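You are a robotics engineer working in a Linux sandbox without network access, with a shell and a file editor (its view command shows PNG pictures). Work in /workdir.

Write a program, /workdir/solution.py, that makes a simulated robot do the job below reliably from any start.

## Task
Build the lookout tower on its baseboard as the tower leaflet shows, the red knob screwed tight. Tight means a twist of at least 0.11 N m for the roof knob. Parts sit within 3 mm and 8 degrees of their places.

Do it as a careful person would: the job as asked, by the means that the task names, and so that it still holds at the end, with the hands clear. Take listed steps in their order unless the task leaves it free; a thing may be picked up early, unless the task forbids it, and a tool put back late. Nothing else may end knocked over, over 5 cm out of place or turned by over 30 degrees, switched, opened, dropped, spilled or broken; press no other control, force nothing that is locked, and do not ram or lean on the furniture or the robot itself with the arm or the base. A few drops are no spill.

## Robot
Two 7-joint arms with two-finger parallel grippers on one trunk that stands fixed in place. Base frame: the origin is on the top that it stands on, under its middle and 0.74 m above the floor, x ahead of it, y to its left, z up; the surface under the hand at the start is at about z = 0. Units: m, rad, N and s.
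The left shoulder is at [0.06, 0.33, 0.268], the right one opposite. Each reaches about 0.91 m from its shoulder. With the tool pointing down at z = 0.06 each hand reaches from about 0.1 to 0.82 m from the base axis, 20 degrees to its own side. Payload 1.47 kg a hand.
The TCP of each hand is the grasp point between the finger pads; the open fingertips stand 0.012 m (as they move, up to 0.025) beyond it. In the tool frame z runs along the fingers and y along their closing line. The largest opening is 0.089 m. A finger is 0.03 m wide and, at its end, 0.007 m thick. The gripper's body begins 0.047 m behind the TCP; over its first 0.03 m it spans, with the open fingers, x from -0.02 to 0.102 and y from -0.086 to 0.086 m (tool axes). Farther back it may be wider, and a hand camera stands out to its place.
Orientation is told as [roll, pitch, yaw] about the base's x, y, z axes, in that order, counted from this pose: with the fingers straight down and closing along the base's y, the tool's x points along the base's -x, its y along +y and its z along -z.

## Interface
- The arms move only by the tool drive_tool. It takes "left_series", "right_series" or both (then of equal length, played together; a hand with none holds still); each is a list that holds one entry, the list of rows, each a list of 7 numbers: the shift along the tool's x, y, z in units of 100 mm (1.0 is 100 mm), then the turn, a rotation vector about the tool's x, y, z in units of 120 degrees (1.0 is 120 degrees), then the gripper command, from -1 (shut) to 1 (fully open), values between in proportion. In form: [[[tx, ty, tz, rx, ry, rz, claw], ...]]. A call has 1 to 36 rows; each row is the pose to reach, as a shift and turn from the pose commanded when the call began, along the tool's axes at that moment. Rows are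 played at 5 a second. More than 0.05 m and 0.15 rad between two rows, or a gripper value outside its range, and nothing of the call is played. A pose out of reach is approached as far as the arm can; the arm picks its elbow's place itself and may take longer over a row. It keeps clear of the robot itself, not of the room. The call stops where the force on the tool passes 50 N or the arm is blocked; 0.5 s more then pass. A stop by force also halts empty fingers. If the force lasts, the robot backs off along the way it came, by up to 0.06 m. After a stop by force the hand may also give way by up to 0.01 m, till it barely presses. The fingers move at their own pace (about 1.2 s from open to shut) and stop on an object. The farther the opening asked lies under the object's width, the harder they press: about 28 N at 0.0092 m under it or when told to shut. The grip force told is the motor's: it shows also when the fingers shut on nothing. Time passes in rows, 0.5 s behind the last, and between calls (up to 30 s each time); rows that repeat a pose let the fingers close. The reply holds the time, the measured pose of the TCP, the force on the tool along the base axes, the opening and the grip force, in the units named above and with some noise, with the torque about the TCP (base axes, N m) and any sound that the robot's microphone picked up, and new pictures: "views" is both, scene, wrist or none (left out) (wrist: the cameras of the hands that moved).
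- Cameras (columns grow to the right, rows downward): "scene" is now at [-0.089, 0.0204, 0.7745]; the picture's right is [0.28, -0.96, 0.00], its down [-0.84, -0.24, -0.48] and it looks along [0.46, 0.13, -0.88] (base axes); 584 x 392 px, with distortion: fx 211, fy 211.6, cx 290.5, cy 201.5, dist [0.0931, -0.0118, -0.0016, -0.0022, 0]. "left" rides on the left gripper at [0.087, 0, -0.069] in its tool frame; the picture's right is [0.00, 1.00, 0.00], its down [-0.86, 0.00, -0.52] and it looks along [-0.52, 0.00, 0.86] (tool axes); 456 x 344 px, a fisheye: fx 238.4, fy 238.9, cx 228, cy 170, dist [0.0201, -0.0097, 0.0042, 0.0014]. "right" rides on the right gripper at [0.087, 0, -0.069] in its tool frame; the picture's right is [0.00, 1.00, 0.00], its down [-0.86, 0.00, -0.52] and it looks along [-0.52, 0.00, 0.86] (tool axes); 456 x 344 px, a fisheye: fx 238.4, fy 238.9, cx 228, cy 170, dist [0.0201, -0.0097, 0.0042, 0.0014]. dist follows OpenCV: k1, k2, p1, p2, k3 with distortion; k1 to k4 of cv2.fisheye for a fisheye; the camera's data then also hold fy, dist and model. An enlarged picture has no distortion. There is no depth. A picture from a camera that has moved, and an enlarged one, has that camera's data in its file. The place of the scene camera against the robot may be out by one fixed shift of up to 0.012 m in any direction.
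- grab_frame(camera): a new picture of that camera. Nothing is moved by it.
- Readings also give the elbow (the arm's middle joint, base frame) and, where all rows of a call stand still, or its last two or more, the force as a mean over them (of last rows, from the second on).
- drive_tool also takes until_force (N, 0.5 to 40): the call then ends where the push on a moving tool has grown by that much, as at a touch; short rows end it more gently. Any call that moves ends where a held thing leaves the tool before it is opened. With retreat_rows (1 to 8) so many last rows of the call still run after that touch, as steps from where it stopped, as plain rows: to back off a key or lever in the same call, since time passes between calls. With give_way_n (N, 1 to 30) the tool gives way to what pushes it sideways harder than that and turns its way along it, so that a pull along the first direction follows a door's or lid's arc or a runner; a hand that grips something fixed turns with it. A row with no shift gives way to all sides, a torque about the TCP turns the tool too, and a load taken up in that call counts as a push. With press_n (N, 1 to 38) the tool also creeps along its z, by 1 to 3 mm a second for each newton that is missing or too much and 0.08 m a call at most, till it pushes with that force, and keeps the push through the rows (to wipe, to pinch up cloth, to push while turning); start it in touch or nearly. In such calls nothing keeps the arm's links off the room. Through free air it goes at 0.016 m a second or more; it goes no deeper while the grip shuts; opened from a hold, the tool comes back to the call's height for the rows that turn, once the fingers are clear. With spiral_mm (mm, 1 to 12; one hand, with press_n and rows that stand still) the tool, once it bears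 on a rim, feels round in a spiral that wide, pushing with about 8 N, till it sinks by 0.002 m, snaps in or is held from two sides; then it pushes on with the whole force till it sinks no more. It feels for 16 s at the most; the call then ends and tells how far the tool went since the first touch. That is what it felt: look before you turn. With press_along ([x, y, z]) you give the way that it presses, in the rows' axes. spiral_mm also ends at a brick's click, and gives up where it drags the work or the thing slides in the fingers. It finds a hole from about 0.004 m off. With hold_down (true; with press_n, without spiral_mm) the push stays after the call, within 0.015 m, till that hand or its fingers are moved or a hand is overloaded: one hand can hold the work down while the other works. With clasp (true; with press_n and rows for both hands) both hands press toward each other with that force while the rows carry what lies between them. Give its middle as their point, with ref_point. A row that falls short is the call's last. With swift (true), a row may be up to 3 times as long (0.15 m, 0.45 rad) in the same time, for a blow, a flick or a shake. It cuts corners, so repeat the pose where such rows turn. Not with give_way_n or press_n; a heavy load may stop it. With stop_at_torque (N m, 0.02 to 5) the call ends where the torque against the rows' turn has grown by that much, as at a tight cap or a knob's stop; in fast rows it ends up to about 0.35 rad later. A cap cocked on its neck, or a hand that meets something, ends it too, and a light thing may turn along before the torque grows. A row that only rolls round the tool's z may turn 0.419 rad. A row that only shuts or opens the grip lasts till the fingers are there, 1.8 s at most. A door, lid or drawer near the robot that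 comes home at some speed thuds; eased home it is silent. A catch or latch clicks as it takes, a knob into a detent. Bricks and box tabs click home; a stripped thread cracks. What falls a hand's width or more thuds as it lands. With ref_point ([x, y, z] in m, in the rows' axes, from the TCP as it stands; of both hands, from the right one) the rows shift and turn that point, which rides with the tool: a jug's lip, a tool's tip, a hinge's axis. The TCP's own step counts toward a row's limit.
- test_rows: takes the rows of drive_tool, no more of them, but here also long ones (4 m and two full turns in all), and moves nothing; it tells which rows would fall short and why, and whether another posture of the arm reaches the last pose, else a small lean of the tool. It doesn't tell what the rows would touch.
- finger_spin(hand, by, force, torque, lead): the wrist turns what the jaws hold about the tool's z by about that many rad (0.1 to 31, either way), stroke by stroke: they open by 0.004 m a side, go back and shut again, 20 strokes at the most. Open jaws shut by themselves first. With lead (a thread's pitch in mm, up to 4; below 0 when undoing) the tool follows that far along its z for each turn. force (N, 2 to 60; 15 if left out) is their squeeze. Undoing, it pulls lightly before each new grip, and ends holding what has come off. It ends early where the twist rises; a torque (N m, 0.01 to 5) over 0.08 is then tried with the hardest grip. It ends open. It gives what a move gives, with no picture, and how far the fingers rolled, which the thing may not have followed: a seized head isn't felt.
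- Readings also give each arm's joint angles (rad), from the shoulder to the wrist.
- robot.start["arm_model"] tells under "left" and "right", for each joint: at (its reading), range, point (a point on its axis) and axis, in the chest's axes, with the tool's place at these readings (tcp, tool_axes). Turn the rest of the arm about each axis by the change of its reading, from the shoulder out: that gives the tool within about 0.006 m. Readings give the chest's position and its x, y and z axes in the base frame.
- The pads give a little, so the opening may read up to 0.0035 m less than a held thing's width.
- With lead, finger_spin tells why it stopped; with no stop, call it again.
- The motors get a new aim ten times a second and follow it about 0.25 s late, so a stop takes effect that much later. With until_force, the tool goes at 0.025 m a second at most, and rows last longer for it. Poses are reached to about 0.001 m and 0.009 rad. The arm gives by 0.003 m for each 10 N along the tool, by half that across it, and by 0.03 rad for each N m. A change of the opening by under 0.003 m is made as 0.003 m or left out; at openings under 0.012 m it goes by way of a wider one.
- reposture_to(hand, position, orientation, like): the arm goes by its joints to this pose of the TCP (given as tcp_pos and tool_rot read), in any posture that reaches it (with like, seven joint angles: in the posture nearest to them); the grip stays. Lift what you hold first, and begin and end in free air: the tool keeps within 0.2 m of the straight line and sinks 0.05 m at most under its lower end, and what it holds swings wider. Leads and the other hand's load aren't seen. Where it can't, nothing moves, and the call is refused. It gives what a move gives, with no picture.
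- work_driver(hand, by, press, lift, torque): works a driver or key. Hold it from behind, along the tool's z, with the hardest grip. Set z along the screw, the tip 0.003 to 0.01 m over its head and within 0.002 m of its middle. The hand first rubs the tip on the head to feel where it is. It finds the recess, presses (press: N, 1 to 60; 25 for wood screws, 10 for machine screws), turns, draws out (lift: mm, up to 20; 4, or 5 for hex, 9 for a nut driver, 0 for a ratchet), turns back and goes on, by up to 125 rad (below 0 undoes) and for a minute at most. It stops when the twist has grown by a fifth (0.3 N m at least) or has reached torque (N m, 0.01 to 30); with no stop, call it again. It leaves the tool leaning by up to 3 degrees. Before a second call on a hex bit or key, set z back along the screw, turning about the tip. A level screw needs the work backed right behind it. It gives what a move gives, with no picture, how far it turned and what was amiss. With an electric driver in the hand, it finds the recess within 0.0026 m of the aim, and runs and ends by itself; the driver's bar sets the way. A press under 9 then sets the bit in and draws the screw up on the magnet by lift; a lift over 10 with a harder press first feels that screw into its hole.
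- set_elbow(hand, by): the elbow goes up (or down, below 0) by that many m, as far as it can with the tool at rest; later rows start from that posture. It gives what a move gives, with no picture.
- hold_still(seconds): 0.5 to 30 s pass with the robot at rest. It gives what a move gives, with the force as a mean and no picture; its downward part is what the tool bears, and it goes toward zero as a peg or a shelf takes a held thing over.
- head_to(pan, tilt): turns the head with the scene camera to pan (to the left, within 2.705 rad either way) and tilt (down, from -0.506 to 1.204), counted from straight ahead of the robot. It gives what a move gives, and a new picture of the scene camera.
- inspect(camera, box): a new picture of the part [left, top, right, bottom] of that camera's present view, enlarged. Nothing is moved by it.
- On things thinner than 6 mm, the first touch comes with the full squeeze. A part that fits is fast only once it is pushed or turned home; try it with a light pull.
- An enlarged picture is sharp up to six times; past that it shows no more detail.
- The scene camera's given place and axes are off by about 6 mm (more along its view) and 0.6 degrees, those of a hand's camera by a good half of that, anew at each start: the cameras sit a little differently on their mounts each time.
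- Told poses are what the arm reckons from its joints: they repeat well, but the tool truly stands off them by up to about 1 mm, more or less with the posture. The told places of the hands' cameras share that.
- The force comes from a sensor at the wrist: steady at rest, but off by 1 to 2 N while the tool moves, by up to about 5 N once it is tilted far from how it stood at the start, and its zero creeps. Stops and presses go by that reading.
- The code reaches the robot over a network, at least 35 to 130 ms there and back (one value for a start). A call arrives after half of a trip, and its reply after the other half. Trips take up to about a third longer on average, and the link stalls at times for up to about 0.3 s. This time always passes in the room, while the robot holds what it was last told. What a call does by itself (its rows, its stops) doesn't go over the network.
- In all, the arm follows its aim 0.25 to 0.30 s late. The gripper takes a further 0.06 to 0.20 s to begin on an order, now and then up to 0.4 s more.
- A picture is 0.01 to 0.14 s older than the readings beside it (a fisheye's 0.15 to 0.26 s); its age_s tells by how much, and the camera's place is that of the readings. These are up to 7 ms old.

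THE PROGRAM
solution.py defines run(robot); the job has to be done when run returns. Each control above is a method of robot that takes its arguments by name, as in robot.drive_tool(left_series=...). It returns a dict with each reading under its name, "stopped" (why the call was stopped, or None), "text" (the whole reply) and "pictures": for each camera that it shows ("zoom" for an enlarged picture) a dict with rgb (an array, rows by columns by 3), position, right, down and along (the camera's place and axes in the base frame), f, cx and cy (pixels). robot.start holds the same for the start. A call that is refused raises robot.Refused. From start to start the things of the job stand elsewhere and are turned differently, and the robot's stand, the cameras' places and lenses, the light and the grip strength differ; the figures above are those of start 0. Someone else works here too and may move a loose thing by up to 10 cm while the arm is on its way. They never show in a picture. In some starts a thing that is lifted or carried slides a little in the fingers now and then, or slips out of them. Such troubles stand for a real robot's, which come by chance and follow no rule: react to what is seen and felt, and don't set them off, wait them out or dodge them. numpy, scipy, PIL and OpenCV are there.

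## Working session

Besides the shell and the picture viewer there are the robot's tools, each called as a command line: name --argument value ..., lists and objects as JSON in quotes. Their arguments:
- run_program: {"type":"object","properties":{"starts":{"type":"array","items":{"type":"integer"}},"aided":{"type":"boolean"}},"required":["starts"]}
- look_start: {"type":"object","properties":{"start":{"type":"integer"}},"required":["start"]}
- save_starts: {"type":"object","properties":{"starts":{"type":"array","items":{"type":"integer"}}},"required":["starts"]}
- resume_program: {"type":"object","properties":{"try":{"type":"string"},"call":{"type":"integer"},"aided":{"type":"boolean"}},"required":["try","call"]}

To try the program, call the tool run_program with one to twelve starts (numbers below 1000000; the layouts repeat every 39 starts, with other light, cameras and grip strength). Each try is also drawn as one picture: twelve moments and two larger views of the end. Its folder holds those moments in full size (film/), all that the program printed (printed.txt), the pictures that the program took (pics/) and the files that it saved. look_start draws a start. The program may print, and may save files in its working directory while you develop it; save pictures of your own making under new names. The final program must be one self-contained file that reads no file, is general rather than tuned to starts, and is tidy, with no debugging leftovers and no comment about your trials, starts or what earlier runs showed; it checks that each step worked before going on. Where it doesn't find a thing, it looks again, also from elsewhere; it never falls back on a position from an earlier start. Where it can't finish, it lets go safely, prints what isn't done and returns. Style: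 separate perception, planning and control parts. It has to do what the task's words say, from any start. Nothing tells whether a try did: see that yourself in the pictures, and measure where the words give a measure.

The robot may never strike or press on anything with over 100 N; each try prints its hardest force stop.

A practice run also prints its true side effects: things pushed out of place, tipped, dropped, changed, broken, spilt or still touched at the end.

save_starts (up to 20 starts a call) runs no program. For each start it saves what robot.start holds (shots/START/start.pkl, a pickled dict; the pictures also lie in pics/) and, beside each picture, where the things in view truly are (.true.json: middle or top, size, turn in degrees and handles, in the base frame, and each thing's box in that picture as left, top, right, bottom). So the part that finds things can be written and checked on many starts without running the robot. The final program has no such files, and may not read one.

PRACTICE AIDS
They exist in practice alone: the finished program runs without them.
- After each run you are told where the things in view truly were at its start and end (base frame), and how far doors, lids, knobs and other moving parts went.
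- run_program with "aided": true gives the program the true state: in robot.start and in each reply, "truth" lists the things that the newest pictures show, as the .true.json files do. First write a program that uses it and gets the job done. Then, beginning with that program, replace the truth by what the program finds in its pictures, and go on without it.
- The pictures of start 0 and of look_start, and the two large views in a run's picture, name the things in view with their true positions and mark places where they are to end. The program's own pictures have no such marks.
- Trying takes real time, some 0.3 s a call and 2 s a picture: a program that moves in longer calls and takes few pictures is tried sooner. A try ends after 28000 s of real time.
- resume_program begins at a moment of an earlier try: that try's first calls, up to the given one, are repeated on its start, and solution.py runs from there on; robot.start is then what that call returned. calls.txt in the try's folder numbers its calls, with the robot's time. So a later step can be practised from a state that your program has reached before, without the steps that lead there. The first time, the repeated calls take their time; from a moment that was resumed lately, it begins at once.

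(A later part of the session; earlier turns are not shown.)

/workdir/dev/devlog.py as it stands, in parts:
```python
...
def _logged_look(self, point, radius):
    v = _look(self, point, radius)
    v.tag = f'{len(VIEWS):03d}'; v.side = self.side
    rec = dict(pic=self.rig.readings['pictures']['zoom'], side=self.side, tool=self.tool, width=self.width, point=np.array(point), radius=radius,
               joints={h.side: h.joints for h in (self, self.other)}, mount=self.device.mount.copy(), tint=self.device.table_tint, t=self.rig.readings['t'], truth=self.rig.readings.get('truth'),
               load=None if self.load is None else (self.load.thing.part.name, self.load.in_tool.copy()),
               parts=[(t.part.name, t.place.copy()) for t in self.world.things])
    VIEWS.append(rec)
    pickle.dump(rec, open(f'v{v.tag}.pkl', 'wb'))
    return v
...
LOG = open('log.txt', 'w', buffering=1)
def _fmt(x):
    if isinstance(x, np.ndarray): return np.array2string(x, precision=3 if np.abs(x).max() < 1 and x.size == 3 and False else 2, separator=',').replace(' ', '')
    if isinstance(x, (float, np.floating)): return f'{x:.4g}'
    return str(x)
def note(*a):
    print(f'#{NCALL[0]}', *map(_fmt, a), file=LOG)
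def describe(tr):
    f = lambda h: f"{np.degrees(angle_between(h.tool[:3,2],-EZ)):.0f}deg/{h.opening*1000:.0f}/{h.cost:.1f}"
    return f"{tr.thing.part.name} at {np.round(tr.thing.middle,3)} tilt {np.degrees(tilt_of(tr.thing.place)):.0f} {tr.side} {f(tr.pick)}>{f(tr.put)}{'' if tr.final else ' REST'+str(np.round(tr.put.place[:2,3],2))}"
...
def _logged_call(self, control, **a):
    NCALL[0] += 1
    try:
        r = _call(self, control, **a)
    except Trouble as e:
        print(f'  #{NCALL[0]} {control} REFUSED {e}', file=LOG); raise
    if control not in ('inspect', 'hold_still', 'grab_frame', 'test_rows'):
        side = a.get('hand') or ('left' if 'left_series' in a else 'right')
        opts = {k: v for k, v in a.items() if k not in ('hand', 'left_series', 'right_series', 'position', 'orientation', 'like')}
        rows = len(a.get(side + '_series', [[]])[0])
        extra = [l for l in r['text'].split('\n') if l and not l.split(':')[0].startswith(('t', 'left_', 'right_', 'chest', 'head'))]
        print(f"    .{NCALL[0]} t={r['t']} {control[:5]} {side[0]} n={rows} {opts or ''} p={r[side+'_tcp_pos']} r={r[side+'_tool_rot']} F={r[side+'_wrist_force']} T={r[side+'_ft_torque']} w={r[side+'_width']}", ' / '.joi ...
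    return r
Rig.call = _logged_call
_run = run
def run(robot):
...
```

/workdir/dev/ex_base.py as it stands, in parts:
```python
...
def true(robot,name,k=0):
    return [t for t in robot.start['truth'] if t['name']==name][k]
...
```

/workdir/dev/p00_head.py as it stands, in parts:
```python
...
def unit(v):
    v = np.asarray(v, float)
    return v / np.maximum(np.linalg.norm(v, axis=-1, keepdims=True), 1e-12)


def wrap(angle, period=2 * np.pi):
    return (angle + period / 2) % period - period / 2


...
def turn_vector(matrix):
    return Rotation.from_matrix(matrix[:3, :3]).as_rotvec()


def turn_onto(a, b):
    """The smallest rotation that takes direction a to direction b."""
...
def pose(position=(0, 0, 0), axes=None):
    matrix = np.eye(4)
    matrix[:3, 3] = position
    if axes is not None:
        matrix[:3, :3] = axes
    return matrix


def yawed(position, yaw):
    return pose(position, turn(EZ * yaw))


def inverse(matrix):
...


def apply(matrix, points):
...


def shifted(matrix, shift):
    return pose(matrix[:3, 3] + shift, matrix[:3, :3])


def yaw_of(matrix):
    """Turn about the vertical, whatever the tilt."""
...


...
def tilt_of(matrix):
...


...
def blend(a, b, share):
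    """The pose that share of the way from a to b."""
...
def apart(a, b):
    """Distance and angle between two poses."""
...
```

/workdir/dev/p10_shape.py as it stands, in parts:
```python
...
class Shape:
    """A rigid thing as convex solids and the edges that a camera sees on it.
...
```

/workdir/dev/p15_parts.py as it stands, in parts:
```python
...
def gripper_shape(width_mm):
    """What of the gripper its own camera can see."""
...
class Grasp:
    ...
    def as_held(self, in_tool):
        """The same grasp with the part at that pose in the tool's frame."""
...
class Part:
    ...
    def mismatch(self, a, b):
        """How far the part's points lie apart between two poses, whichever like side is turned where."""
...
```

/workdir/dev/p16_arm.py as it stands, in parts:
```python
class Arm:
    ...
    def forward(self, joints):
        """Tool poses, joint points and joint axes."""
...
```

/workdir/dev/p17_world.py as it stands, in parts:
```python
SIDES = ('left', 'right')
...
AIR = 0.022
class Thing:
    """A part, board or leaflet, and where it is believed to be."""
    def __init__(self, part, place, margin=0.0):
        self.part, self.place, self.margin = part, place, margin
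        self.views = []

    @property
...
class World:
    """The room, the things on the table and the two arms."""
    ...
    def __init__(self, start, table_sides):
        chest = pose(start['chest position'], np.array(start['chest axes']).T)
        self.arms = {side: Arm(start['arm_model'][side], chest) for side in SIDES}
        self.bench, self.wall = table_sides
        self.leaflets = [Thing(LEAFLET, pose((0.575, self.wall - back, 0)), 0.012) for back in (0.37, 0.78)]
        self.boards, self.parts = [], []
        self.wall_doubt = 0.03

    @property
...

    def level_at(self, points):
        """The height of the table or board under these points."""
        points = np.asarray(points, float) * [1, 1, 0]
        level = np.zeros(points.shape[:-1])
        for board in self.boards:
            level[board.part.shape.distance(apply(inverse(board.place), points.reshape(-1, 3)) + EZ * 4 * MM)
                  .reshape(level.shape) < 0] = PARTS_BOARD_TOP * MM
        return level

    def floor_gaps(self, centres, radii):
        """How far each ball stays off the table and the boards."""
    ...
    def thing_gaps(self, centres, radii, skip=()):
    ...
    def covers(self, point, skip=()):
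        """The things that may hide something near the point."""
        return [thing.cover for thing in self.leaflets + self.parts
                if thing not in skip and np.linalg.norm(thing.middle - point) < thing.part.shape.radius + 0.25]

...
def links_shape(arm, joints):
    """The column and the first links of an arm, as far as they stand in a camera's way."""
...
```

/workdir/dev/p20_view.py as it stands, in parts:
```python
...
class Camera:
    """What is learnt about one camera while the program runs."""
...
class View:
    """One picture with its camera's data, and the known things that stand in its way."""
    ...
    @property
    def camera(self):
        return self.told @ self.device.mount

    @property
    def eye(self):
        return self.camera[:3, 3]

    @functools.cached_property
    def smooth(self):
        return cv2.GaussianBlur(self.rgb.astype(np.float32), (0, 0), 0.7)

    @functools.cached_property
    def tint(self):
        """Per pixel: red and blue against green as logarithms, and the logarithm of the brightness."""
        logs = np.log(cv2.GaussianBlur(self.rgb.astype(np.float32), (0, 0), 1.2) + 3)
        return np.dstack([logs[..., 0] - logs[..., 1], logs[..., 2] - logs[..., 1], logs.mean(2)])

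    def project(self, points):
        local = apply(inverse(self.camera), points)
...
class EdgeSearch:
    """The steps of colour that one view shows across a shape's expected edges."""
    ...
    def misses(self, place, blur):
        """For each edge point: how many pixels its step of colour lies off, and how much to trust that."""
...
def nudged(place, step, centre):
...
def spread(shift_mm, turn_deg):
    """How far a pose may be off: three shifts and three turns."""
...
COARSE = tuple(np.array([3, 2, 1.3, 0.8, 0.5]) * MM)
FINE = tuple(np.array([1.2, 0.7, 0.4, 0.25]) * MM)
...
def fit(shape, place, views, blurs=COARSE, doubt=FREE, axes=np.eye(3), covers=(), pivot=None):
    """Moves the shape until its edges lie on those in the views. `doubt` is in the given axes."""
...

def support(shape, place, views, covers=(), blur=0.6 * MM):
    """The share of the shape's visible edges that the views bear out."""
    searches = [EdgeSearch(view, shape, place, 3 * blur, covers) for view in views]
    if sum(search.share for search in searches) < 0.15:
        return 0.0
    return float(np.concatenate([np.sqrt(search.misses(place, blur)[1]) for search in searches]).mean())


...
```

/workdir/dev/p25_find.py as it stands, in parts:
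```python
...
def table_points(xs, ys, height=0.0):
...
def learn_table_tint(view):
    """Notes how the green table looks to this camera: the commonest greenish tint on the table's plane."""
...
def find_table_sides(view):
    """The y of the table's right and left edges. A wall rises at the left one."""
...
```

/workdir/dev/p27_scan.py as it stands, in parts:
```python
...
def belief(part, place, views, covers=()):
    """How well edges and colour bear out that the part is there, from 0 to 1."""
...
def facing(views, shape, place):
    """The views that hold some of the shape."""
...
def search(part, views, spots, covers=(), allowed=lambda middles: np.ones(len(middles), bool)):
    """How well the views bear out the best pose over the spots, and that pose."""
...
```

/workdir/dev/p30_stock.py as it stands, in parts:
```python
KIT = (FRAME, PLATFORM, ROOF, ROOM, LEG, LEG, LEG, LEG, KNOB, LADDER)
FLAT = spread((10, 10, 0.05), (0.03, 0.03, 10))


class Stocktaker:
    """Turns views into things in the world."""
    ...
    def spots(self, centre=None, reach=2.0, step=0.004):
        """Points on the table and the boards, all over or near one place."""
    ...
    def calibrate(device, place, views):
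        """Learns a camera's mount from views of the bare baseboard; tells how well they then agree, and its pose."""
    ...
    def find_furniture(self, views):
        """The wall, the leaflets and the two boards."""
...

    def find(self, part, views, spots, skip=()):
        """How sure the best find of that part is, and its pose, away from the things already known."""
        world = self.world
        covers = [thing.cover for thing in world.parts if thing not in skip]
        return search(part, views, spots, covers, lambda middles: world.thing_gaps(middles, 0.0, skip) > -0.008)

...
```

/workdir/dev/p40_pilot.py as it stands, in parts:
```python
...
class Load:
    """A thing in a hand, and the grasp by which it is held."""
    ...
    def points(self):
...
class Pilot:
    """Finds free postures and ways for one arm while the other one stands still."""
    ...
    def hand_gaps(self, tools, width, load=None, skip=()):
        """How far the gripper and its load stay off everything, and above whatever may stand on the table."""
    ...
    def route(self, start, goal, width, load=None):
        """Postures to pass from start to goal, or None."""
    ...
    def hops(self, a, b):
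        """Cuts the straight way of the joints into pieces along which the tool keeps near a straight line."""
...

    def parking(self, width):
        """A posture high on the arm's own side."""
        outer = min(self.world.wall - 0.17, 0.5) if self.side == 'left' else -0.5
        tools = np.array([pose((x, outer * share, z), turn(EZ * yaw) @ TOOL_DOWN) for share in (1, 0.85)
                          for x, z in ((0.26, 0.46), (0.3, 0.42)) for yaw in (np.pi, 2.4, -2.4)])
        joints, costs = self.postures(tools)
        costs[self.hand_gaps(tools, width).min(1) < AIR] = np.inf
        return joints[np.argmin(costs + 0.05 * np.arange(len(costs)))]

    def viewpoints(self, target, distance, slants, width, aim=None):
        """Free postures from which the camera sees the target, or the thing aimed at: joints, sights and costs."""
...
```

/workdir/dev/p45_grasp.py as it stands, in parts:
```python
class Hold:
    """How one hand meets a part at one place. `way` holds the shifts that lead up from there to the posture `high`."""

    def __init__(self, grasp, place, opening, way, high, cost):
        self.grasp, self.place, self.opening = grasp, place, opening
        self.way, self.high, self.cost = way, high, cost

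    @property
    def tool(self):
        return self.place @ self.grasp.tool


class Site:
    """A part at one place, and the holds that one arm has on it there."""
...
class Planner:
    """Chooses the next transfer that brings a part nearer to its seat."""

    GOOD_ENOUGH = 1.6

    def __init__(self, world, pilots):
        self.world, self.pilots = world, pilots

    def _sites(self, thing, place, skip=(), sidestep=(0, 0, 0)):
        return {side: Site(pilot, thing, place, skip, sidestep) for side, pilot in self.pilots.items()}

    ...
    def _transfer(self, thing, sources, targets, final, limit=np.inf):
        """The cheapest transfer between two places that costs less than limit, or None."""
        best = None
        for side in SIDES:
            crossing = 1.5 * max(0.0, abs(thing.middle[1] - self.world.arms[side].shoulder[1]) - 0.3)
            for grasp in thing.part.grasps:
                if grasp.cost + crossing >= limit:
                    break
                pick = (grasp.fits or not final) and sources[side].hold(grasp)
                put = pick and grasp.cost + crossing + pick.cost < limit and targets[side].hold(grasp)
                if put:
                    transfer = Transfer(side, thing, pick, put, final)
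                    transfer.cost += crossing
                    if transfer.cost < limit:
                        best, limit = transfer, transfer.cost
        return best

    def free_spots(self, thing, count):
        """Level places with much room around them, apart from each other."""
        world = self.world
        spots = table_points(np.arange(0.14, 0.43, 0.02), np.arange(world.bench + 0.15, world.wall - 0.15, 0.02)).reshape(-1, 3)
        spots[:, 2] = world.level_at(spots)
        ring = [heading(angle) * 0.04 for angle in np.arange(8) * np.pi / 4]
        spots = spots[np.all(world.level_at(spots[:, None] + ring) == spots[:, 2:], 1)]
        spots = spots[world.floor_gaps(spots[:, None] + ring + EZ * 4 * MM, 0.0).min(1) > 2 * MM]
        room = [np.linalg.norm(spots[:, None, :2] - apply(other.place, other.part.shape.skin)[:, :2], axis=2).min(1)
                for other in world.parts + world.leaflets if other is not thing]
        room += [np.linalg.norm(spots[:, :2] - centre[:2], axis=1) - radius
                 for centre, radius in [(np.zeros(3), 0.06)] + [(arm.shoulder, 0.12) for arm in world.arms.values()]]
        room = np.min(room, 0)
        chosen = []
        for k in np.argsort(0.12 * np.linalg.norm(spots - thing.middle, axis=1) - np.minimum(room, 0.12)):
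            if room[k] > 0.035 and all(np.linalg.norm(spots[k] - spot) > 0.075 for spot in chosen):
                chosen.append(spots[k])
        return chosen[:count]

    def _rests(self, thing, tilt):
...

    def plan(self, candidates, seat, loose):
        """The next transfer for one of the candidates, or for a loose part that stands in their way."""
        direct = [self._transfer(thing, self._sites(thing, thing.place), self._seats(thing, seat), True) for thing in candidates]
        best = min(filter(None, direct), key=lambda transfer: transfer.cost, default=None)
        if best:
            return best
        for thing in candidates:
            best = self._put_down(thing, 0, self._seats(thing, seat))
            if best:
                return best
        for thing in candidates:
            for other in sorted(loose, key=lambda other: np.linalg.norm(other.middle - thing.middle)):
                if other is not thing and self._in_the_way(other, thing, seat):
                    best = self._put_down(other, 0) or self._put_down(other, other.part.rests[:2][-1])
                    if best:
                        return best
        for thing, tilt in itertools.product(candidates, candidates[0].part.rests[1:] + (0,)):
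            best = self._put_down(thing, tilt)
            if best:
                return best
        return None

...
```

View /tmp/m.png

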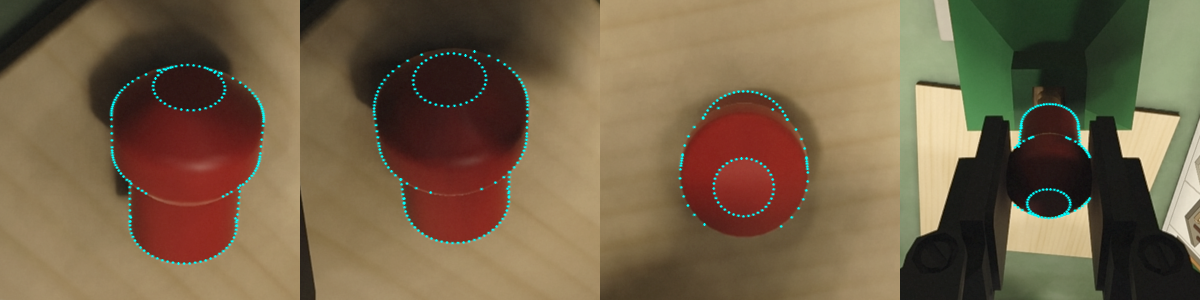

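```bash
cd /workdir/dev; cat > p60_hand.py <<'E'


# ======================================================================================
# Control
# ======================================================================================

class Trouble(Exception):
    """Something did not go as planned."""


class Rig:
    """The robot and its latest readings."""

    def __init__(self, robot):
        self.robot, self.readings = robot, dict(robot.start)

    def call(self, control, **arguments):
        try:
            reply = getattr(self.robot, control)(**arguments)
        except self.robot.Refused as refusal:
            raise Trouble(f'{control} was refused: {refusal}') from None
        self.readings.update(reply)
        return reply


class Hand:
    """One arm with its gripper and its camera."""

    def __init__(self, rig, world, side):
        self.rig, self.world, self.side = rig, world, side
        self.pilot, self.device = Pilot(world, side), Camera()
        self.lens = View(rig.readings['pictures'][side], self.device)
        self.lens_in_tool = inverse(self.tool) @ self.lens.told
        self.aim, self.opening = self.tool, MAX_OPENING
        self.other = self.load = self.visit = None
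        self.at_rest = True

    def _reading(self, name):
        return np.array(self.rig.readings[f'{self.side}_{name}'], float)

    @property
    def tool(self):
        return pose(self._reading('tcp_pos'), Rotation.from_euler('xyz', self._reading('tool_rot')).as_matrix() @ TOOL_DOWN)

    @property
    def joints(self):
        return self._reading('joint angles')

    @property
    def width(self):
        return float(self._reading('width'))

    def grips(self, grasp):
        return -4.5 * MM < self.width - grasp.width < 3 * MM

    def _move(self, control, aim, **arguments):
        """Makes a call that moves the arm and keeps track of the commanded pose; tells why it stopped, if it did."""
        stopped = self.rig.call(control, **arguments)['stopped']
        self.at_rest = False
        self.other.pilot.other_joints = self.joints
        if aim is not None and not stopped and np.any(np.greater(apart(aim, self.tool), (6 * MM, 0.06))):
            stopped = 'the tool fell short'
        self.aim = self.tool if stopped or aim is None else aim
        if self.load and not self.grips(self.load.grasp):
            raise Trouble(f'the {self.load.thing.part.name} slipped out of the fingers')
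        return stopped

    def _rows(self, poses):
        claw = float(np.clip(2 * self.opening / MAX_OPENING - 1, -1, 1))
        steps = [inverse(self.aim) @ target for target in poses]
        rows = [[*map(float, step[:3, 3] * 10), *map(float, turn_vector(step) / np.radians(120)), claw] for step in steps]
        return {f'{self.side}_series': [rows]}

    def through(self, stations, step=0.02, **options):
        """Takes the tool along straight lines from station to station; tells why it stopped, if it did."""
        poses = []
        for start, end in zip([self.aim, *stations], stations):
            distance, angle = apart(start, end)
            count = int(max(distance / step, angle / 0.1)) + 1
            poses += [blend(start, end, k / count) for k in range(1, count + 1)]
        for batch in itertools.batched(poses, 36):
            stopped = self._move('drive_tool', batch[-1], **self._rows(batch), **options)
            if stopped:
                return stopped
        return None

    def glide(self, stations, push=7):
        """Goes through stations where nothing should be in the way."""
        if self.through(stations, until_force=push):
            raise Trouble('the hand met something')

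    def feel(self, target, step=2 * MM, near=0.0):
        """Goes gently toward the target and tells whether it met something: twice in one place, or once near the target."""
        met = None
        while self.through([target], step, until_force=4.5):
            if apart(target, self.tool)[0] < near or (met is not None and apart(met, self.tool)[0] < 1.5 * MM):
                return True
            met = self.tool
        return False

    def press_down(self, force, **options):
        """Pushes straight down from where the hand is, giving way or feeling round as the options say."""
        along = (self.aim[:3, :3].T @ -EZ).tolist()
        self._move('drive_tool', None, **self._rows([self.aim] * 8), press_n=force, press_along=along, **options)

    def spin(self, angle, lead, torque):
        """Turns what lies between the fingers, and tells whether the torque was reached. The fingers end open."""
        stopped = self._move('finger_spin', None, hand=self.side, by=angle, lead=lead, torque=torque)
        self.opening = self.width
        return 'torque' in (stopped or '')

    def set_opening(self, opening):
        self.opening = float(np.clip(opening, 0, MAX_OPENING))
        self.through([self.aim])

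    def enter(self, hold):
        """Goes to the top of a hold's way down."""
        self.other.park()
        self.travel(hold.high)
        self.visit = hold

    def withdraw(self):
        """Leaves the hold that it visits by that hold's way up."""
        if self.visit:
            way, rise = self.visit.way, self.aim[2, 3] - self.visit.tool[2, 3]
            here = [np.interp(rise, way[:, 2], column) for column in way.T]
            self.glide([shifted(self.aim, shift - here) for shift in way if shift[2] > rise + 2 * MM], 15)
            self.visit = None

    def travel(self, goal):
        """Goes to a posture through free air."""
        self.withdraw()
        if np.abs(goal - self.joints).max() < 0.02:
            return
        way = self.pilot.route(self.joints, goal, self.width, self.load)
        if way is None:
            raise Trouble('no free way for the arm')
        for a, b in zip([self.joints, *way], way):
            for joints in self.pilot.hops(a, b):
                tool = self.pilot.arm.forward(joints)[0][0]
                orientation = Rotation.from_matrix(tool[:3, :3] @ TOOL_DOWN).as_euler('xyz')
                stopped = self._move('reposture_to', tool, hand=self.side, position=tool[:3, 3].tolist(),
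                                     orientation=orientation.tolist(), like=joints.tolist())
                if stopped or np.abs(self.joints - joints).max() > 0.5:
                    raise Trouble(f'the arm did not get to its posture: {stopped}')

    def park(self):
        self.travel(self.pilot.parking(self.width))

    def look(self, point, radius):
        """An enlarged picture of what lies within radius of the point."""
        if not self.at_rest:
            self.rig.call('hold_still', seconds=0.5)
            self.at_rest = True
        self.lens.told = self.tool @ self.lens_in_tool
        size = np.array(self.lens.rgb.shape[1::-1])
        half = np.clip(self.lens.focal[0] * np.arctan2(radius, np.linalg.norm(point - self.lens.eye)), 38, size[1] / 2)
        centre = np.clip(self.lens.project(point), half, size - half)
        box = [int(round(edge)) for edge in (*(centre - half), *(centre + half))]
        picture = self.rig.call('inspect', camera=self.side, box=box)['pictures']['zoom']
        covers = [(gripper_shape(round(self.width / MM)), self.tool, 1.0 * MM)]
        covers += [(links_shape(hand.pilot.arm, hand.joints), np.eye(4), 0.0) for hand in (self, self.other)]
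        return View(picture, self.device, covers)

    def look_around(self, point, radius, distance, slants, count, earlier=(), aim=None):
        """Pictures of one place from up to count sides, unlike each other and the earlier ones."""
        self.withdraw()
        self.other.park()
        joints, sights, costs = self.pilot.viewpoints(point, distance, slants, self.width, aim)
        seen = [unit(point - view.eye) for view in earlier]
        views = []
        while len(views) < count and np.isfinite(costs).any():
            novelty = np.arccos(np.clip(sights @ np.transpose(seen), -1, 1)).min(1) if seen else 0.0
            best = np.argmin(costs + 0.35 * self.pilot.arm.travel(self.joints, joints) - 4 * np.minimum(novelty, 0.9))
            costs[best] = np.inf
            if self.pilot.route(self.joints, joints[best], self.width, self.load):
                self.travel(joints[best])
                views.append(self.look(point, radius))
                seen.append(sights[best])
        return views
E
cat > p18_tower.py <<'E'


class Step:
    """One part to fit: its seat on the baseboard, how far it slides on, and how much of that is screwed (in mm)."""

    def __init__(self, label, part, seat, slide, thread=0.0):
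        self.label, self.part = label, part
        self.seat, self.slide, self.thread = pose(np.array(seat) * MM), slide * MM, thread * MM


DECK_LEVEL = BOARD_TOP + LEG_TOP
STEPS = [Step(f'leg {k + 1}', LEG, (a * LEG_SPREAD, TOWER_AXIS + b * LEG_SPREAD, BOARD_TOP), 14) for k, (a, b) in enumerate(QUADRANTS)]
STEPS += [Step('brace frame', FRAME, (0, TOWER_AXIS, FRAME_LEVEL), 67.5), Step('platform', PLATFORM, (0, TOWER_AXIS, DECK_LEVEL), 10.5)]
STEPS += [Step(part.name, part, (0, TOWER_AXIS, DECK_LEVEL + height), SCREW_TOP - height, thread) for part, height, thread in
          ((ROOM, DECK, 0), (ROOF, DECK + ROOM_HEIGHT, 0), (KNOB, DECK + ROOM_HEIGHT + ROOF_HEIGHT, 8.5))]
STEPS += [Step('ladder', LADDER, (0, -52.9, BOARD_TOP), 10)]


class Tower:
    """The baseboard and what is built on it so far."""

    def __init__(self, baseboard):
        self.baseboard = baseboard
        self.built = {}

    @property
    def place(self):
        return self.baseboard.place

    @property
    def things(self):
        return [self.baseboard, *self.built.values()]

    @property
    def steps_left(self):
        return [step for step in STEPS if step not in self.built]

    @property
    def shape(self):
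        shape = Shape()
        for thing in self.things:
            shape.add(thing.part.shape, inverse(self.place) @ thing.place)
        return shape

    def move_to(self, place):
        change = place @ inverse(self.place)
        for thing in self.things:
            thing.place = change @ thing.place

    def seat(self, step):
        return self.place @ step.seat
E
python3 - <<'E'
s=open('p17_world.py').read()
s=s.replace("        self.views = []\n","        self.examined = False\n")
s=s.replace('''        self.boards, self.parts = [], []
''','''        self.boards, self.parts = [], []
        self.tower = None
''')
s=s.replace('''    def level_at(self, points):
        """The height of the table or board under these points."""''','''    @property
    def loose(self):
        return [thing for thing in self.parts if thing not in self.tower.things]

    def level_at(self, points):
        """The height of the table, board or baseboard under these points."""''')
s=s.replace('''        for board in self.boards:
            level[board.part.shape.distance(apply(inverse(board.place), points.reshape(-1, 3)) + EZ * 4 * MM)
                  .reshape(level.shape) < 0] = PARTS_BOARD_TOP * MM
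''','''        tops = [(board, PARTS_BOARD_TOP) for board in self.boards] + ([(self.tower.baseboard, BOARD_TOP)] if self.tower else [])
        for board, top in tops:
            inside = board.part.shape.distance(apply(inverse(board.place), points.reshape(-1, 3)) + EZ * 4 * MM) < 0
            level[inside.reshape(level.shape)] = top * MM
''')
s=s.replace('''                if thing not in skip and np.linalg.norm(thing.middle - point) < thing.part.shape.radius + 0.25]''',
'''                if thing not in skip and thing.part is not BASEBOARD
                and np.linalg.norm(thing.middle - point) < thing.part.shape.radius + 0.25]''')
open('p17_world.py','w').write(s)

s=open('p20_view.py').read()
s=s.replace('''def support(shape, place''','''def in_sight(shape, place, views, covers=()):
    """Whether the views hold enough of the shape to tell if it is there."""
    return sum(EdgeSearch(view, shape, place, 0.0, covers).share for view in views) > 0.25


def support(shape, place''')
open('p20_view.py','w').write(s)

s=open('p30_stock.py').read()
s=s[:s.index("    def find(self, part")]+'''    def find(self, part, views, spots):
        """Adds that part to the world if the views show one over the spots, away from the things already known."""
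        world = self.world
        covers = [thing.cover for thing in world.parts if thing.part is not BASEBOARD]
        sureness, place = search(part, views, spots, covers, lambda middles: world.thing_gaps(middles, 0.0) > -0.008)
        if sureness > FAIR:
            world.parts.append(Thing(part, place))
            self.refine(world.parts[-1], views)

    @property
    def missing(self):
        return list((collections.Counter(KIT) - collections.Counter(thing.part for thing in self.world.parts)).elements())

    def take_stock(self, views, spots):
        """Forgets the loose parts that are no longer where they were, and looks over the spots for all missing ones."""
        for thing in self.world.loose:
            near = facing(views, thing.part.shape, thing.place)
            if len(near) > 1 and np.linalg.norm(spots[:, :2] - thing.middle[:2], axis=1).min() < 0.01 and not self.refine(thing, near):
                self.world.parts.remove(thing)
        for part in self.missing:
            self.find(part, views, spots)

    def refine(self, thing, views):
        """Fits a loose part to these views, right on the level if it stands there; tells whether they bear it out."""
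        shape, covers = thing.part.shape, self.world.covers(thing.middle, [thing])
        views = facing(views, shape, thing.place)
        if not in_sight(shape, thing.place, views, covers):
            return True
        place = fit(shape, thing.place, views, COARSE + FINE[2:], spread(4, 6), covers=covers)
        level = self.world.level_at(place[:3, 3])
        if tilt_of(place) < np.radians(0.6 + 0.04 / shape.radius) and abs(place[2, 3] - level) < 3 * MM:
            place = fit(shape, yawed([*place[:2, 3], level], yaw_of(place)), views, FINE, FLAT, covers=covers)
        if belief(thing.part, place, views, covers) < FAIR - 0.07:
            return False
        thing.place = place
        return True

    def follow(self, thing, view):
        """Corrects a loose part's place by one close view; tells whether it is still about where it was."""
        shape, covers = thing.part.shape, self.world.covers(thing.middle, [thing])
        if not in_sight(shape, thing.place, [view], covers):
            return True
        place = fit(shape, thing.place, [view], COARSE, FLAT, covers=covers)
        note('follow', thing.part.name, (place[:3, 3] - thing.place[:3, 3]) / MM, round(support(shape, place, [view], covers), 2))
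        if support(shape, place, [view], covers) < CLEAR or thing.part.mismatch(place, thing.place) > 5 * MM:
            return False
        thing.place = place
        return True

    def follow_tower(self, views, covers=()):
        """Corrects the tower's place; tells whether it is still about where it was."""
        tower = self.world.tower
        shape, covers = tower.shape, [*covers, *self.world.covers(tower.place[:3, 3], tower.things)]
        if not in_sight(shape, tower.place, views, covers):
            return True
        place = fit(shape, tower.place, views, COARSE + FINE[2:], FLAT, covers=covers)
        note('tower', (place[:3, 3] - tower.place[:3, 3]) / MM, np.degrees(wrap(yaw_of(place) - yaw_of(tower.place))), round(support(shape, place, views, covers), 2))
        if support(shape, place, views, covers) < CLEAR:
            return False
        tower.move_to(place)
        return True

    def offset_from_seat(self, step, views):
        """How far the views show a built part off its seat: inf if it is gone, None if they cannot tell."""
        thing = self.world.tower.built[step]
        shape, covers = thing.part.shape, self.world.covers(thing.middle, [thing])
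        if not in_sight(shape, thing.place, views, covers):
            return None
        place = fit(shape, thing.place, views, COARSE + FINE[2:], spread((1, 1, 3), (1, 1, 3)), covers=covers)
        note('seat', step.label, (place[:3, 3] - thing.place[:3, 3]) / MM, round(np.degrees(tilt_of(place)), 1), round(support(shape, place, views, covers), 2))
        if support(shape, place, views, covers) < CLEAR - 0.1:
            return np.inf
        return float(np.linalg.norm(apply(place, shape.middle) - thing.middle))

    @staticmethod
    def follow_load(load, tool, view):
        """Corrects how a part lies in the fingers, where it can slide and swing only between the pads."""
        shape, pivot = load.thing.part.shape, load.grasp.centre
        if not in_sight(shape, tool @ load.in_tool, [view]):
            return

        def fitted(in_tool):
            place = fit(shape, tool @ in_tool, [view], COARSE + FINE[2:], IN_HAND, tool[:3, :3], pivot=pivot)
            return support(shape, place, [view]), inverse(tool) @ place

        sureness, in_tool = fitted(load.in_tool)
        first = sureness
        if sureness < 0.75 or load.thing.part.mismatch(in_tool, load.in_tool) > 3 * MM:
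            slides = [nudged(load.in_tool, np.array([x * MM, 0, z * MM, 0, np.radians(swing), 0]), apply(load.in_tool, pivot))
                      for x in (-8, -4, 0, 4, 8) for z in (-4, 0, 4, 8, 12) for swing in (-24, -16, -10, -5, 0, 5, 10, 16, 24)]
            slides.sort(key=lambda slide: -support(shape, tool @ slide, [view], blur=1.5 * MM))
            best = max(map(fitted, slides[:6]), key=lambda entry: entry[0])
            if best[0] > sureness + 0.04:
                sureness, in_tool = best
        note('load', round(first, 2), round(sureness, 2), (apply(in_tool, pivot) - apply(load.in_tool, pivot)) / MM, np.degrees(turn_vector(in_tool @ inverse(load.in_tool))))
        if sureness > CLEAR - 0.1:
            load.grasp = load.grasp.as_held(in_tool)
'''
s=s.replace('''FLAT = spread((10, 10, 0.05), (0.03, 0.03, 10))
''','''FLAT = spread((10, 10, 0.05), (0.03, 0.03, 10))
IN_HAND = spread((2, 1, 1.2), (0.4, 2, 0.4))
CLEAR = 0.55
''')
open('p30_stock.py','w').write(s)

s=open('p45_grasp.py').read()
s=s.replace('''        self.world, self.pilots = world, pilots

''','''        self.world, self.pilots = world, pilots
        self.misses = collections.Counter()

''')
s=s.replace('''                    transfer.cost += crossing
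                    if transfer.cost < limit:
''','''                    transfer.cost += crossing + self.misses[thing.part, side, grasp]
                    if transfer.cost < limit and self._passable(transfer):
''')
s=s.replace('''    def free_spots(self, thing, count):''','''    def _passable(self, transfer):
        pilot, pick = self.pilots[transfer.side], transfer.pick
        return (pilot.route(pilot.parking, pick.high, pick.opening)
                and pilot.route(pick.high, transfer.put.high, pick.grasp.width, Load(transfer.thing, pick.grasp)))

    def free_spots(self, thing, count):''')
s=s.replace('''        spots = spots[world.floor_gaps(spots[:, None] + ring + EZ * 4 * MM, 0.0).min(1) > 2 * MM]
''','''        spots = spots[(world.floor_gaps(spots[:, None] + ring + EZ * 4 * MM, 0.0).min(1) > 2 * MM) & (spots[:, 2] < BOARD_TOP * MM)]
''')
s=s.replace('''    def plan(self, candidates, seat, loose):
        """The next transfer for one of the candidates, or for a loose part that stands in their way."""
''','''    def hold_for(self, side, load, place, final):
        """The hold with which a part that is in the hand already goes to that place, or None."""
        return (self._seats if final else self._sites)(load.thing, place)[side].hold(load.grasp)

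    def rest_for(self, side, load, joints):
        """A hold with which a part that is in the hand can be put down somewhere, or None."""
        for tilt in load.thing.part.rests:
            holds = filter(None, (self.hold_for(side, load, rest, False) for rest in self._rests(load.thing, tilt)))
            for hold in sorted(holds, key=lambda hold: hold.cost):
                if self.pilots[side].route(joints, hold.high, load.grasp.width, load):
                    return hold
        return None

    def plan(self, step):
        """The next transfer for the step's part, or for a loose part that stands in its way; or None."""
        loose, seat = self.world.loose, self.world.tower.seat(step)
        candidates = [thing for thing in loose if thing.part is step.part]
''')
s=s.replace("candidates[0].part.rests[1:] + (0,)","step.part.rests[1:] + (0,)")
open('p45_grasp.py','w').write(s)

s=open('p40_pilot.py').read()
s=s.replace('''    def parking(self, width):
        """A posture high on the arm's own side."""
        outer = min(self.world.wall - 0.17, 0.5) if self.side == 'left' else -0.5''','''    @functools.cached_property
    def parking(self):
        """A posture high on the arm's own side."""
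        outer = min(self.world.wall - 0.17, 0.5) if self.side == 'left' else -0.5''')
s=s.replace("costs[self.hand_gaps(tools, width).min(1) < AIR] = np.inf","costs[self.hand_gaps(tools, MAX_OPENING).min(1) < AIR] = np.inf")
open('p40_pilot.py','w').write(s)
s=open('p60_hand.py').read().replace("self.pilot.parking(self.width)","self.pilot.parking"); open('p60_hand.py','w').write(s)
E
cat > p70_job.py <<'E'


# ======================================================================================
# The job
# ======================================================================================

class Scout:
    """Takes the hands' cameras round to keep the picture of the table true."""

    ZONES = {'right': 0.92, 'left': 0.28}
    MIDDLE = 0.6

    def __init__(self, world, hands):
        self.world, self.hands, self.stock = world, hands, Stocktaker(world)

    def _zone(self, back):
        return np.array([0.3, self.world.wall - back, 0.02])

    def views_of(self, point, radius, distance, slants, count, earlier=(), aim=None):
        """Pictures of a place by the hand on its side, and by the other one if that does not get enough."""
        views = []
        for hand in sorted(self.hands.values(), key=lambda hand: np.linalg.norm(hand.tool[:2, 3] - point[:2])):
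            if len(views) < count and not hand.load:
                views += hand.look_around(point, radius, distance, slants, count - len(views), [*earlier, *views], aim)
        return views

    def _calibrate(self, hand):
        """Finds the baseboard with one hand's camera and learns from it how that camera sits."""
        middle, wide = self._zone(self.MIDDLE), []
        for _ in range(4):
            wide += hand.look_around(middle, 0.24, 0.4, (0.3,), 1, wide)
            if not (wide and learn_table_tint(wide[-1])):
                continue
            sureness, place = search(BASEBOARD, wide[-1:], self.stock.spots(middle, 0.22) * [1, 1, 0])
            if sureness > FAIR:
                close = hand.look_around(apply(place, BASEBOARD.shape.middle), 0.13, 0.3, (0.2, 0.45, 0.7), 4, wide[-1:])
                sureness, place = self.stock.calibrate(hand.device, place, wide[-1:] + close)
                note('calibrated', hand.side, round(sureness, 2), place[:3, 3], np.degrees(yaw_of(place)))
                if sureness > SURE:
                    return yawed([*place[:2, 3], 0], yaw_of(place)), wide[-1:]
        raise Trouble('the baseboard is not to be seen')

    def survey(self):
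        """Finds the baseboard, the furniture and the parts."""
        views = []
        for side, back in self.ZONES.items():
            place, wide = self._calibrate(self.hands[side])
            views += wide + self.hands[side].look_around(self._zone(back), 0.27, 0.42, (0.3, 0.5), 4)
        self.world.tower = Tower(Thing(BASEBOARD, place))
        self.world.parts.append(self.world.tower.baseboard)
        self.stock.find_furniture(views)
        self.stock.take_stock(views, self.stock.spots())
        self.hunt()

    def hunt(self):
        """Looks all over the table, from ever new sides, while parts are missing."""
        earlier = collections.defaultdict(list)
        for slants, back in itertools.product(((0.2, 0.45), (0.35, 0.7)), (self.MIDDLE, *self.ZONES.values())):
            if self.stock.missing:
                note('hunt', [part.name for part in self.stock.missing])
                views = self.views_of(self._zone(back), 0.3, 0.42, slants, 4, earlier[back])
                earlier[back] += views
                self.stock.take_stock(views, self.stock.spots(self._zone(back), 0.36))

    def review(self, point):
        """Looks afresh at the loose parts near a point, and finds those that have gone from there."""
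        point = np.array([*point[:2], 0.02])
        views = self.views_of(point, 0.19, 0.33, (0.25, 0.55), 3)
        self.stock.take_stock(views, self.stock.spots(point, 0.17))
        self.hunt()

    def examine(self, thing):
        """Measures a part from close by, and tells whether it is there."""
        views = self.views_of(thing.middle, thing.part.shape.radius + 0.025, 0.27, (0.3, 0.6), 3, aim=thing)
        thing.examined = True
        return self.stock.refine(thing, views)

    def find_tower(self):
        """Finds the tower again after it has been shifted."""
        tower = self.world.tower
        views = self.views_of(tower.place[:3, 3], 0.22, 0.4, (0.25, 0.5), 3)
        if not self.stock.follow_tower(views):
            covers = self.world.covers(tower.place[:3, 3], tower.things)
            _, place = search(BASEBOARD, views, self.stock.spots(tower.place[:3, 3], 0.14) * [1, 1, 0], covers)
            if place is not None:
                tower.move_to(yawed([*place[:2, 3], 0], yaw_of(place)))
            if not self.stock.follow_tower(views):
                raise Trouble('the baseboard is not to be seen')

    def check_tower(self):
        """Looks at the tower from all round; parts that are not on their seats count as loose again."""
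        tower = self.world.tower
        top = max(thing.middle[2] for thing in tower.things)
        centre = apply(tower.place, [0, 0, top / 2 + 0.01])
        views = self.views_of(centre, 0.11 + top / 5, 0.33, (0.6, 0.9), 3)
        if not self.stock.follow_tower(views):
            self.find_tower()
        for step in [step for step in tower.built if (self.stock.offset_from_seat(step, views) or 0.0) > TOLERANCE]:
            thing = tower.built.pop(step)
            self.world.parts.remove(thing)
            above = table_points(*(np.arange(-12, 13, 4) * MM,) * 2).reshape(-1, 1, 3) + np.outer(np.arange(0, step.slide + 0.015, 0.004), EZ)
            self.stock.find(thing.part, views, apply(tower.seat(step), above.reshape(-1, 3)))
        if self.stock.missing:
            self.review(tower.place[:3, 3])


class Fitter:
    """Takes parts up, puts them down and fits them on the tower."""

    HOVER = 5 * MM
    KNOB_LEAD = 1.5
    KNOB_TORQUE = 0.16

    def __init__(self, world):
        self.world, self.stock = world, Stocktaker(world)

    def take(self, hand, thing, hold):
        """Grasps a loose part, looking on the way down whether it is still there, and lifts it."""
        hand.withdraw()
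        hand.set_opening(hold.opening)
        hand.enter(hold)
        side_up = inverse(thing.place) @ hold.place
        for way in (hold.way[-1:], hold.way[4:][::-1]):
            hand.glide([shifted(thing.place @ side_up @ hold.grasp.tool, shift) for shift in way])
            if not self.stock.follow(thing, hand.look(thing.middle, thing.part.shape.radius + 0.02)):
                raise Trouble(f'the {thing.part.name} is not where it was')
        place = thing.place @ side_up
        hand.glide([shifted(place @ hold.grasp.tool, hold.way[4])])
        if hand.feel(place @ hold.grasp.tool, 4 * MM, 3 * MM):
            if apart(hand.tool, place @ hold.grasp.tool)[0] > 3 * MM:
                raise Trouble(f'the fingers met something over the {thing.part.name}')
            hand.through([shifted(hand.aim, EZ * 0.8 * MM)])
        hand.set_opening(0.0)
        note('width', hand.width, hold.grasp.width)
        if not hand.grips(hold.grasp):
            raise Trouble(f'the fingers missed the {thing.part.name}')
        in_tool = inverse(hand.tool) @ place
        in_tool[1, 3] -= apply(in_tool, hold.grasp.centre)[1]
        hand.load = Load(thing, hold.grasp.as_held(in_tool))
        hand.withdraw()
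        self.sight_load(hand)

    def sight_load(self, hand, radius=0.0):
        """Sees how the part lies in the fingers, and gives the view for further use."""
        shape = hand.load.thing.part.shape
        middle = apply(hand.tool @ hand.load.in_tool, shape.middle * [1, 1, 0.5])
        view = hand.look(middle, max(shape.radius + 0.015, radius))
        self.stock.follow_load(hand.load, hand.tool, view)
        return view

    def release(self, hand, place):
        hand.load.thing.place, hand.load.thing.examined, hand.load = place, False, None
        hand.set_opening(hand.visit.opening)

    def put_down(self, hand, hold):
        """Stands the part in the hand on the table."""
        hand.enter(hold)
        hand.glide([shifted(hold.place @ hand.load.grasp.tool, shift) for shift in hold.way[3:][::-1]])
        self.sight_load(hand)
        goal = hold.place @ hand.load.grasp.tool
        hand.glide([shifted(goal, hold.way[2])])
        hand.feel(shifted(goal, -EZ * 6 * MM), near=8 * MM)
        note('put down', (hand.tool[:3, 3] - goal[:3, 3]) / MM)
        self.release(hand, hold.place)
        hand.withdraw()

    def _line_up(self, hand, step, side_up):
        """Brings the part just over its pegs or post by sight; gives the tool's pose with the part on its seat."""
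        def seated():
            return self.world.tower.seat(step) @ side_up @ hand.load.grasp.tool

        for rise in (0.012, 0.0):
            hand.glide([shifted(seated(), EZ * (step.slide + self.HOVER + rise))])
            view = self.sight_load(hand, 0.075)
            if not self.stock.follow_tower([view], [(step.part.shape, hand.tool @ hand.load.in_tool, 1.5 * MM)]):
                raise Trouble('the tower is not where it was')
        hand.glide([shifted(seated(), EZ * (step.slide + self.HOVER))])
        return seated()

    def _push_on(self, hand, step, seated):
        """Lowers the part until it bears, feeling for the way where it catches; tells how far it is from home."""
        def short():
            gap = hand.tool[2, 3] - seated[2, 3] - step.thread
            note('short', step.label, round(gap / MM, 1), (hand.tool[:2, 3] - seated[:2, 3]) / MM)
            return gap

        home = shifted(seated, EZ * (step.thread - 8 * MM))
        hand.feel(home, 3 * MM if step.slide > 0.03 else 2 * MM, 10 * MM)
        for _ in range(3):
            gap = short()
            if gap < 2 * MM:
                break
            hand.press_down(10, spiral_mm=4)
            if short() > gap - 1 * MM:
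                break
        return short()

    def fit_on(self, hand, step, hold):
        """Puts the part in the hand on its seat and lets go. Tells whether it was felt to get all the way."""
        tower = self.world.tower
        side_up = inverse(tower.seat(step)) @ hold.place
        hand.enter(hold)
        way = [shift for shift in hold.way[::-1] if shift[2] > step.slide + self.HOVER + 0.012]
        hand.glide([shifted(hold.place @ hand.load.grasp.tool, shift) for shift in way])
        for _ in range(3):
            short = self._push_on(hand, step, self._line_up(hand, step, side_up))
            if short < max(step.slide - step.thread - 5 * MM, 2 * MM):
                break
            hand.glide([shifted(hand.aim, EZ * 0.012)], 12)
        else:
            raise Trouble(f'the {step.label} does not go on')
        thing = tower.built[step] = hand.load.thing
        if step.thread:
            grasp, hand.load = hand.load.grasp, None
            thing.place = tower.seat(step) @ side_up
            self._screw_down(hand, step, grasp)
        else:
            self.release(hand, tower.seat(step) @ side_up)
        hand.withdraw()
        return abs(short) < 2 * MM

    def _screw_down(self, hand, step, grasp):
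        """Turns the knob until it bears on the roof with the torque asked for."""
        for _ in range(5):
            tight = hand.spin(18.0, self.KNOB_LEAD, self.KNOB_TORQUE)
            note('spin', tight, hand.tool[:3, 3])
            if tight:
                hand.set_opening(hand.visit.opening)
                return
            seat = self.world.tower.seat(step)
            upright = turn_onto(hand.aim[:3, 2], -EZ) @ hand.aim[:3, :3]
            hand.glide([pose([*hand.aim[:2, 3], seat[2, 3] + grasp.tool[2, 3] + 1 * MM], upright)])
        self.world.tower.built.pop(step)
        raise Trouble('the knob does not get tight')


class Job:
    """Builds the tower step by step, and starts afresh from what it sees after any trouble."""

    MOVES_PER_STEP = 10

    def __init__(self, robot):
        rig = Rig(robot)
        scene = View(robot.start['pictures']['scene'], Camera())
        learn_table_tint(scene)
        self.world = World(robot.start, find_table_sides(scene))
        self.hands = {side: Hand(rig, self.world, side) for side in SIDES}
        for hand in self.hands.values():
            hand.other = self.hands[hand.pilot.other_side]
            hand.pilot.other_joints = hand.other.joints
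        self.scout, self.fitter = Scout(self.world, self.hands), Fitter(self.world)
        self.planner = Planner(self.world, {side: hand.pilot for side, hand in self.hands.items()})
        self.places_in_doubt, self.tower_in_doubt = [], False

    def _plan(self, step):
        """The next transfer; a part that lies or leans is measured from close by first."""
        for thing in self.world.loose:
            if thing.part is step.part and tilt_of(thing.place) > 0.03 and not thing.examined and not self.scout.examine(thing):
                self.places_in_doubt.append(thing.middle)
                raise Trouble(f'the {thing.part.name} is not where it was')
        for hand in self.hands.values():
            hand.pilot.other_joints = hand.other.pilot.parking
        transfer = self.planner.plan(step)
        for hand in self.hands.values():
            hand.pilot.other_joints = hand.other.joints
        if transfer is None:
            self.places_in_doubt += [thing.middle for thing in self.world.loose if thing.part is step.part][:1]
            raise Trouble(f'no way to take the {step.part.name}')
        note('transfer', step.label, describe(transfer))
        return transfer

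    def advance(self, step):
        """Makes one transfer toward this step."""
        transfer = self._plan(step)
        hand, thing, put = self.hands[transfer.side], transfer.thing, transfer.put
        self.places_in_doubt.append(thing.middle)
        self.planner.misses[thing.part, hand.side, transfer.pick.grasp] += 0.5
        self.fitter.take(hand, thing, transfer.pick)
        if thing.part.mismatch(hand.load.in_tool, inverse(put.grasp.tool)) > 6 * MM:
            put = self.planner.hold_for(hand.side, hand.load, put.place, transfer.final)
            if put is None:
                raise Trouble(f'the {thing.part.name} has shifted in the fingers')
        if transfer.final:
            self.tower_in_doubt = True
            felt = self.fitter.fit_on(hand, step, put)
            self.tower_in_doubt = not (felt and self._seems_seated(hand, step)) or not self.world.tower.steps_left
        else:
            self.fitter.put_down(hand, put)
        self.planner.misses[thing.part, hand.side, transfer.pick.grasp] -= 0.5
        self.places_in_doubt.pop()

    def _seems_seated(self, hand, step):
        thing, stock = self.world.tower.built[step], self.scout.stock
        views = [hand.look(thing.middle, 0.11)]
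        offset = stock.offset_from_seat(step, views) if stock.follow_tower(views) else None
        return offset is not None and offset < TOLERANCE

    def free_hands(self):
        """Brings both hands up and empty; a part still held is put down."""
        for hand in self.hands.values():
            load = hand.load
            if load and not hand.grips(load.grasp):
                self.world.parts.remove(load.thing)
                self.places_in_doubt.append(hand.tool[:3, 3])
                hand.load = load = None
            if hand.visit and not load:
                hand.set_opening(hand.visit.opening)
            hand.withdraw()
            if load:
                self.fitter.sight_load(hand)
                hold = self.planner.rest_for(hand.side, load, hand.joints)
                if hold is None:
                    raise Trouble(f'no place to put the {load.thing.part.name} down')
                self.fitter.put_down(hand, hold)

    def clear_doubts(self):
        self.free_hands()
        if self.tower_in_doubt:
            self.scout.check_tower()
            self.tower_in_doubt = False
        while self.places_in_doubt:
            self.scout.review(self.places_in_doubt[-1])
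            self.places_in_doubt.pop()

    def build(self):
        self.scout.survey()
        tower, moves = self.world.tower, collections.Counter()
        while tower.steps_left or self.tower_in_doubt:
            step = (tower.steps_left or STEPS[-1:])[0]
            moves[step] += 1
            if moves[step] > self.MOVES_PER_STEP:
                raise Trouble(f'the {step.label} could not be fitted')
            try:
                self.clear_doubts()
                if tower.steps_left:
                    self.advance(tower.steps_left[0])
            except Trouble as trouble:
                print(f'{step.label}: {trouble}')
                note('TROUBLE', step.label, trouble)

    def finish(self):
        """Lets go of everything, takes the hands away and says what is not done."""
        for action in (self.free_hands, *(hand.park for hand in self.hands.values())):
            try:
                action()
            except Trouble as trouble:
                print(f'While clearing the hands: {trouble}')
        left = self.world.tower.steps_left if self.world.tower else STEPS
        print('Not done: ' + ', '.join(step.label for step in left) if left else 'The tower is built.')


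def run(robot):
    job = Job(robot)
    try:
        job.build()
    except Trouble as trouble:
        print(f'Giving up: {trouble}')
    job.finish()
E
sed -i 's/^CLEAR = 0.55/CLEAR = 0.55\nTOLERANCE = 2.5 * MM/' p30_stock.py
python3 - <<'E'
s=open('/workdir/dev/devlog.py').read()
s=s.replace('''"t", ''','''"t", ''').replace("startswith(('t', 'left_', 'right_', 'chest', 'head'))]","startswith(('left_', 'right_', 'chest', 'head', 'left j', 'right j')) and not l.startswith('t:')]")
s=s.replace("_run = run","""_move = Hand._move
def _logged_move(self, control, aim, **a):
    try: return _move(self, control, aim, **a)
    finally:
        if aim is not None: print('        err', _fmt((self.tool[:3, 3] - aim[:3, 3]) / MM), _fmt(np.degrees(turn_vector(self.tool @ inverse(aim)))), file=LOG)
Hand._move = _logged_move
_run = run""")
open('/workdir/dev/devlog.py','w').write(s)
E
cd ..; ./build.sh dev; python3 -m pyflakes solution.py 2>/dev/null | head
```

```text
2409 solution.py
```

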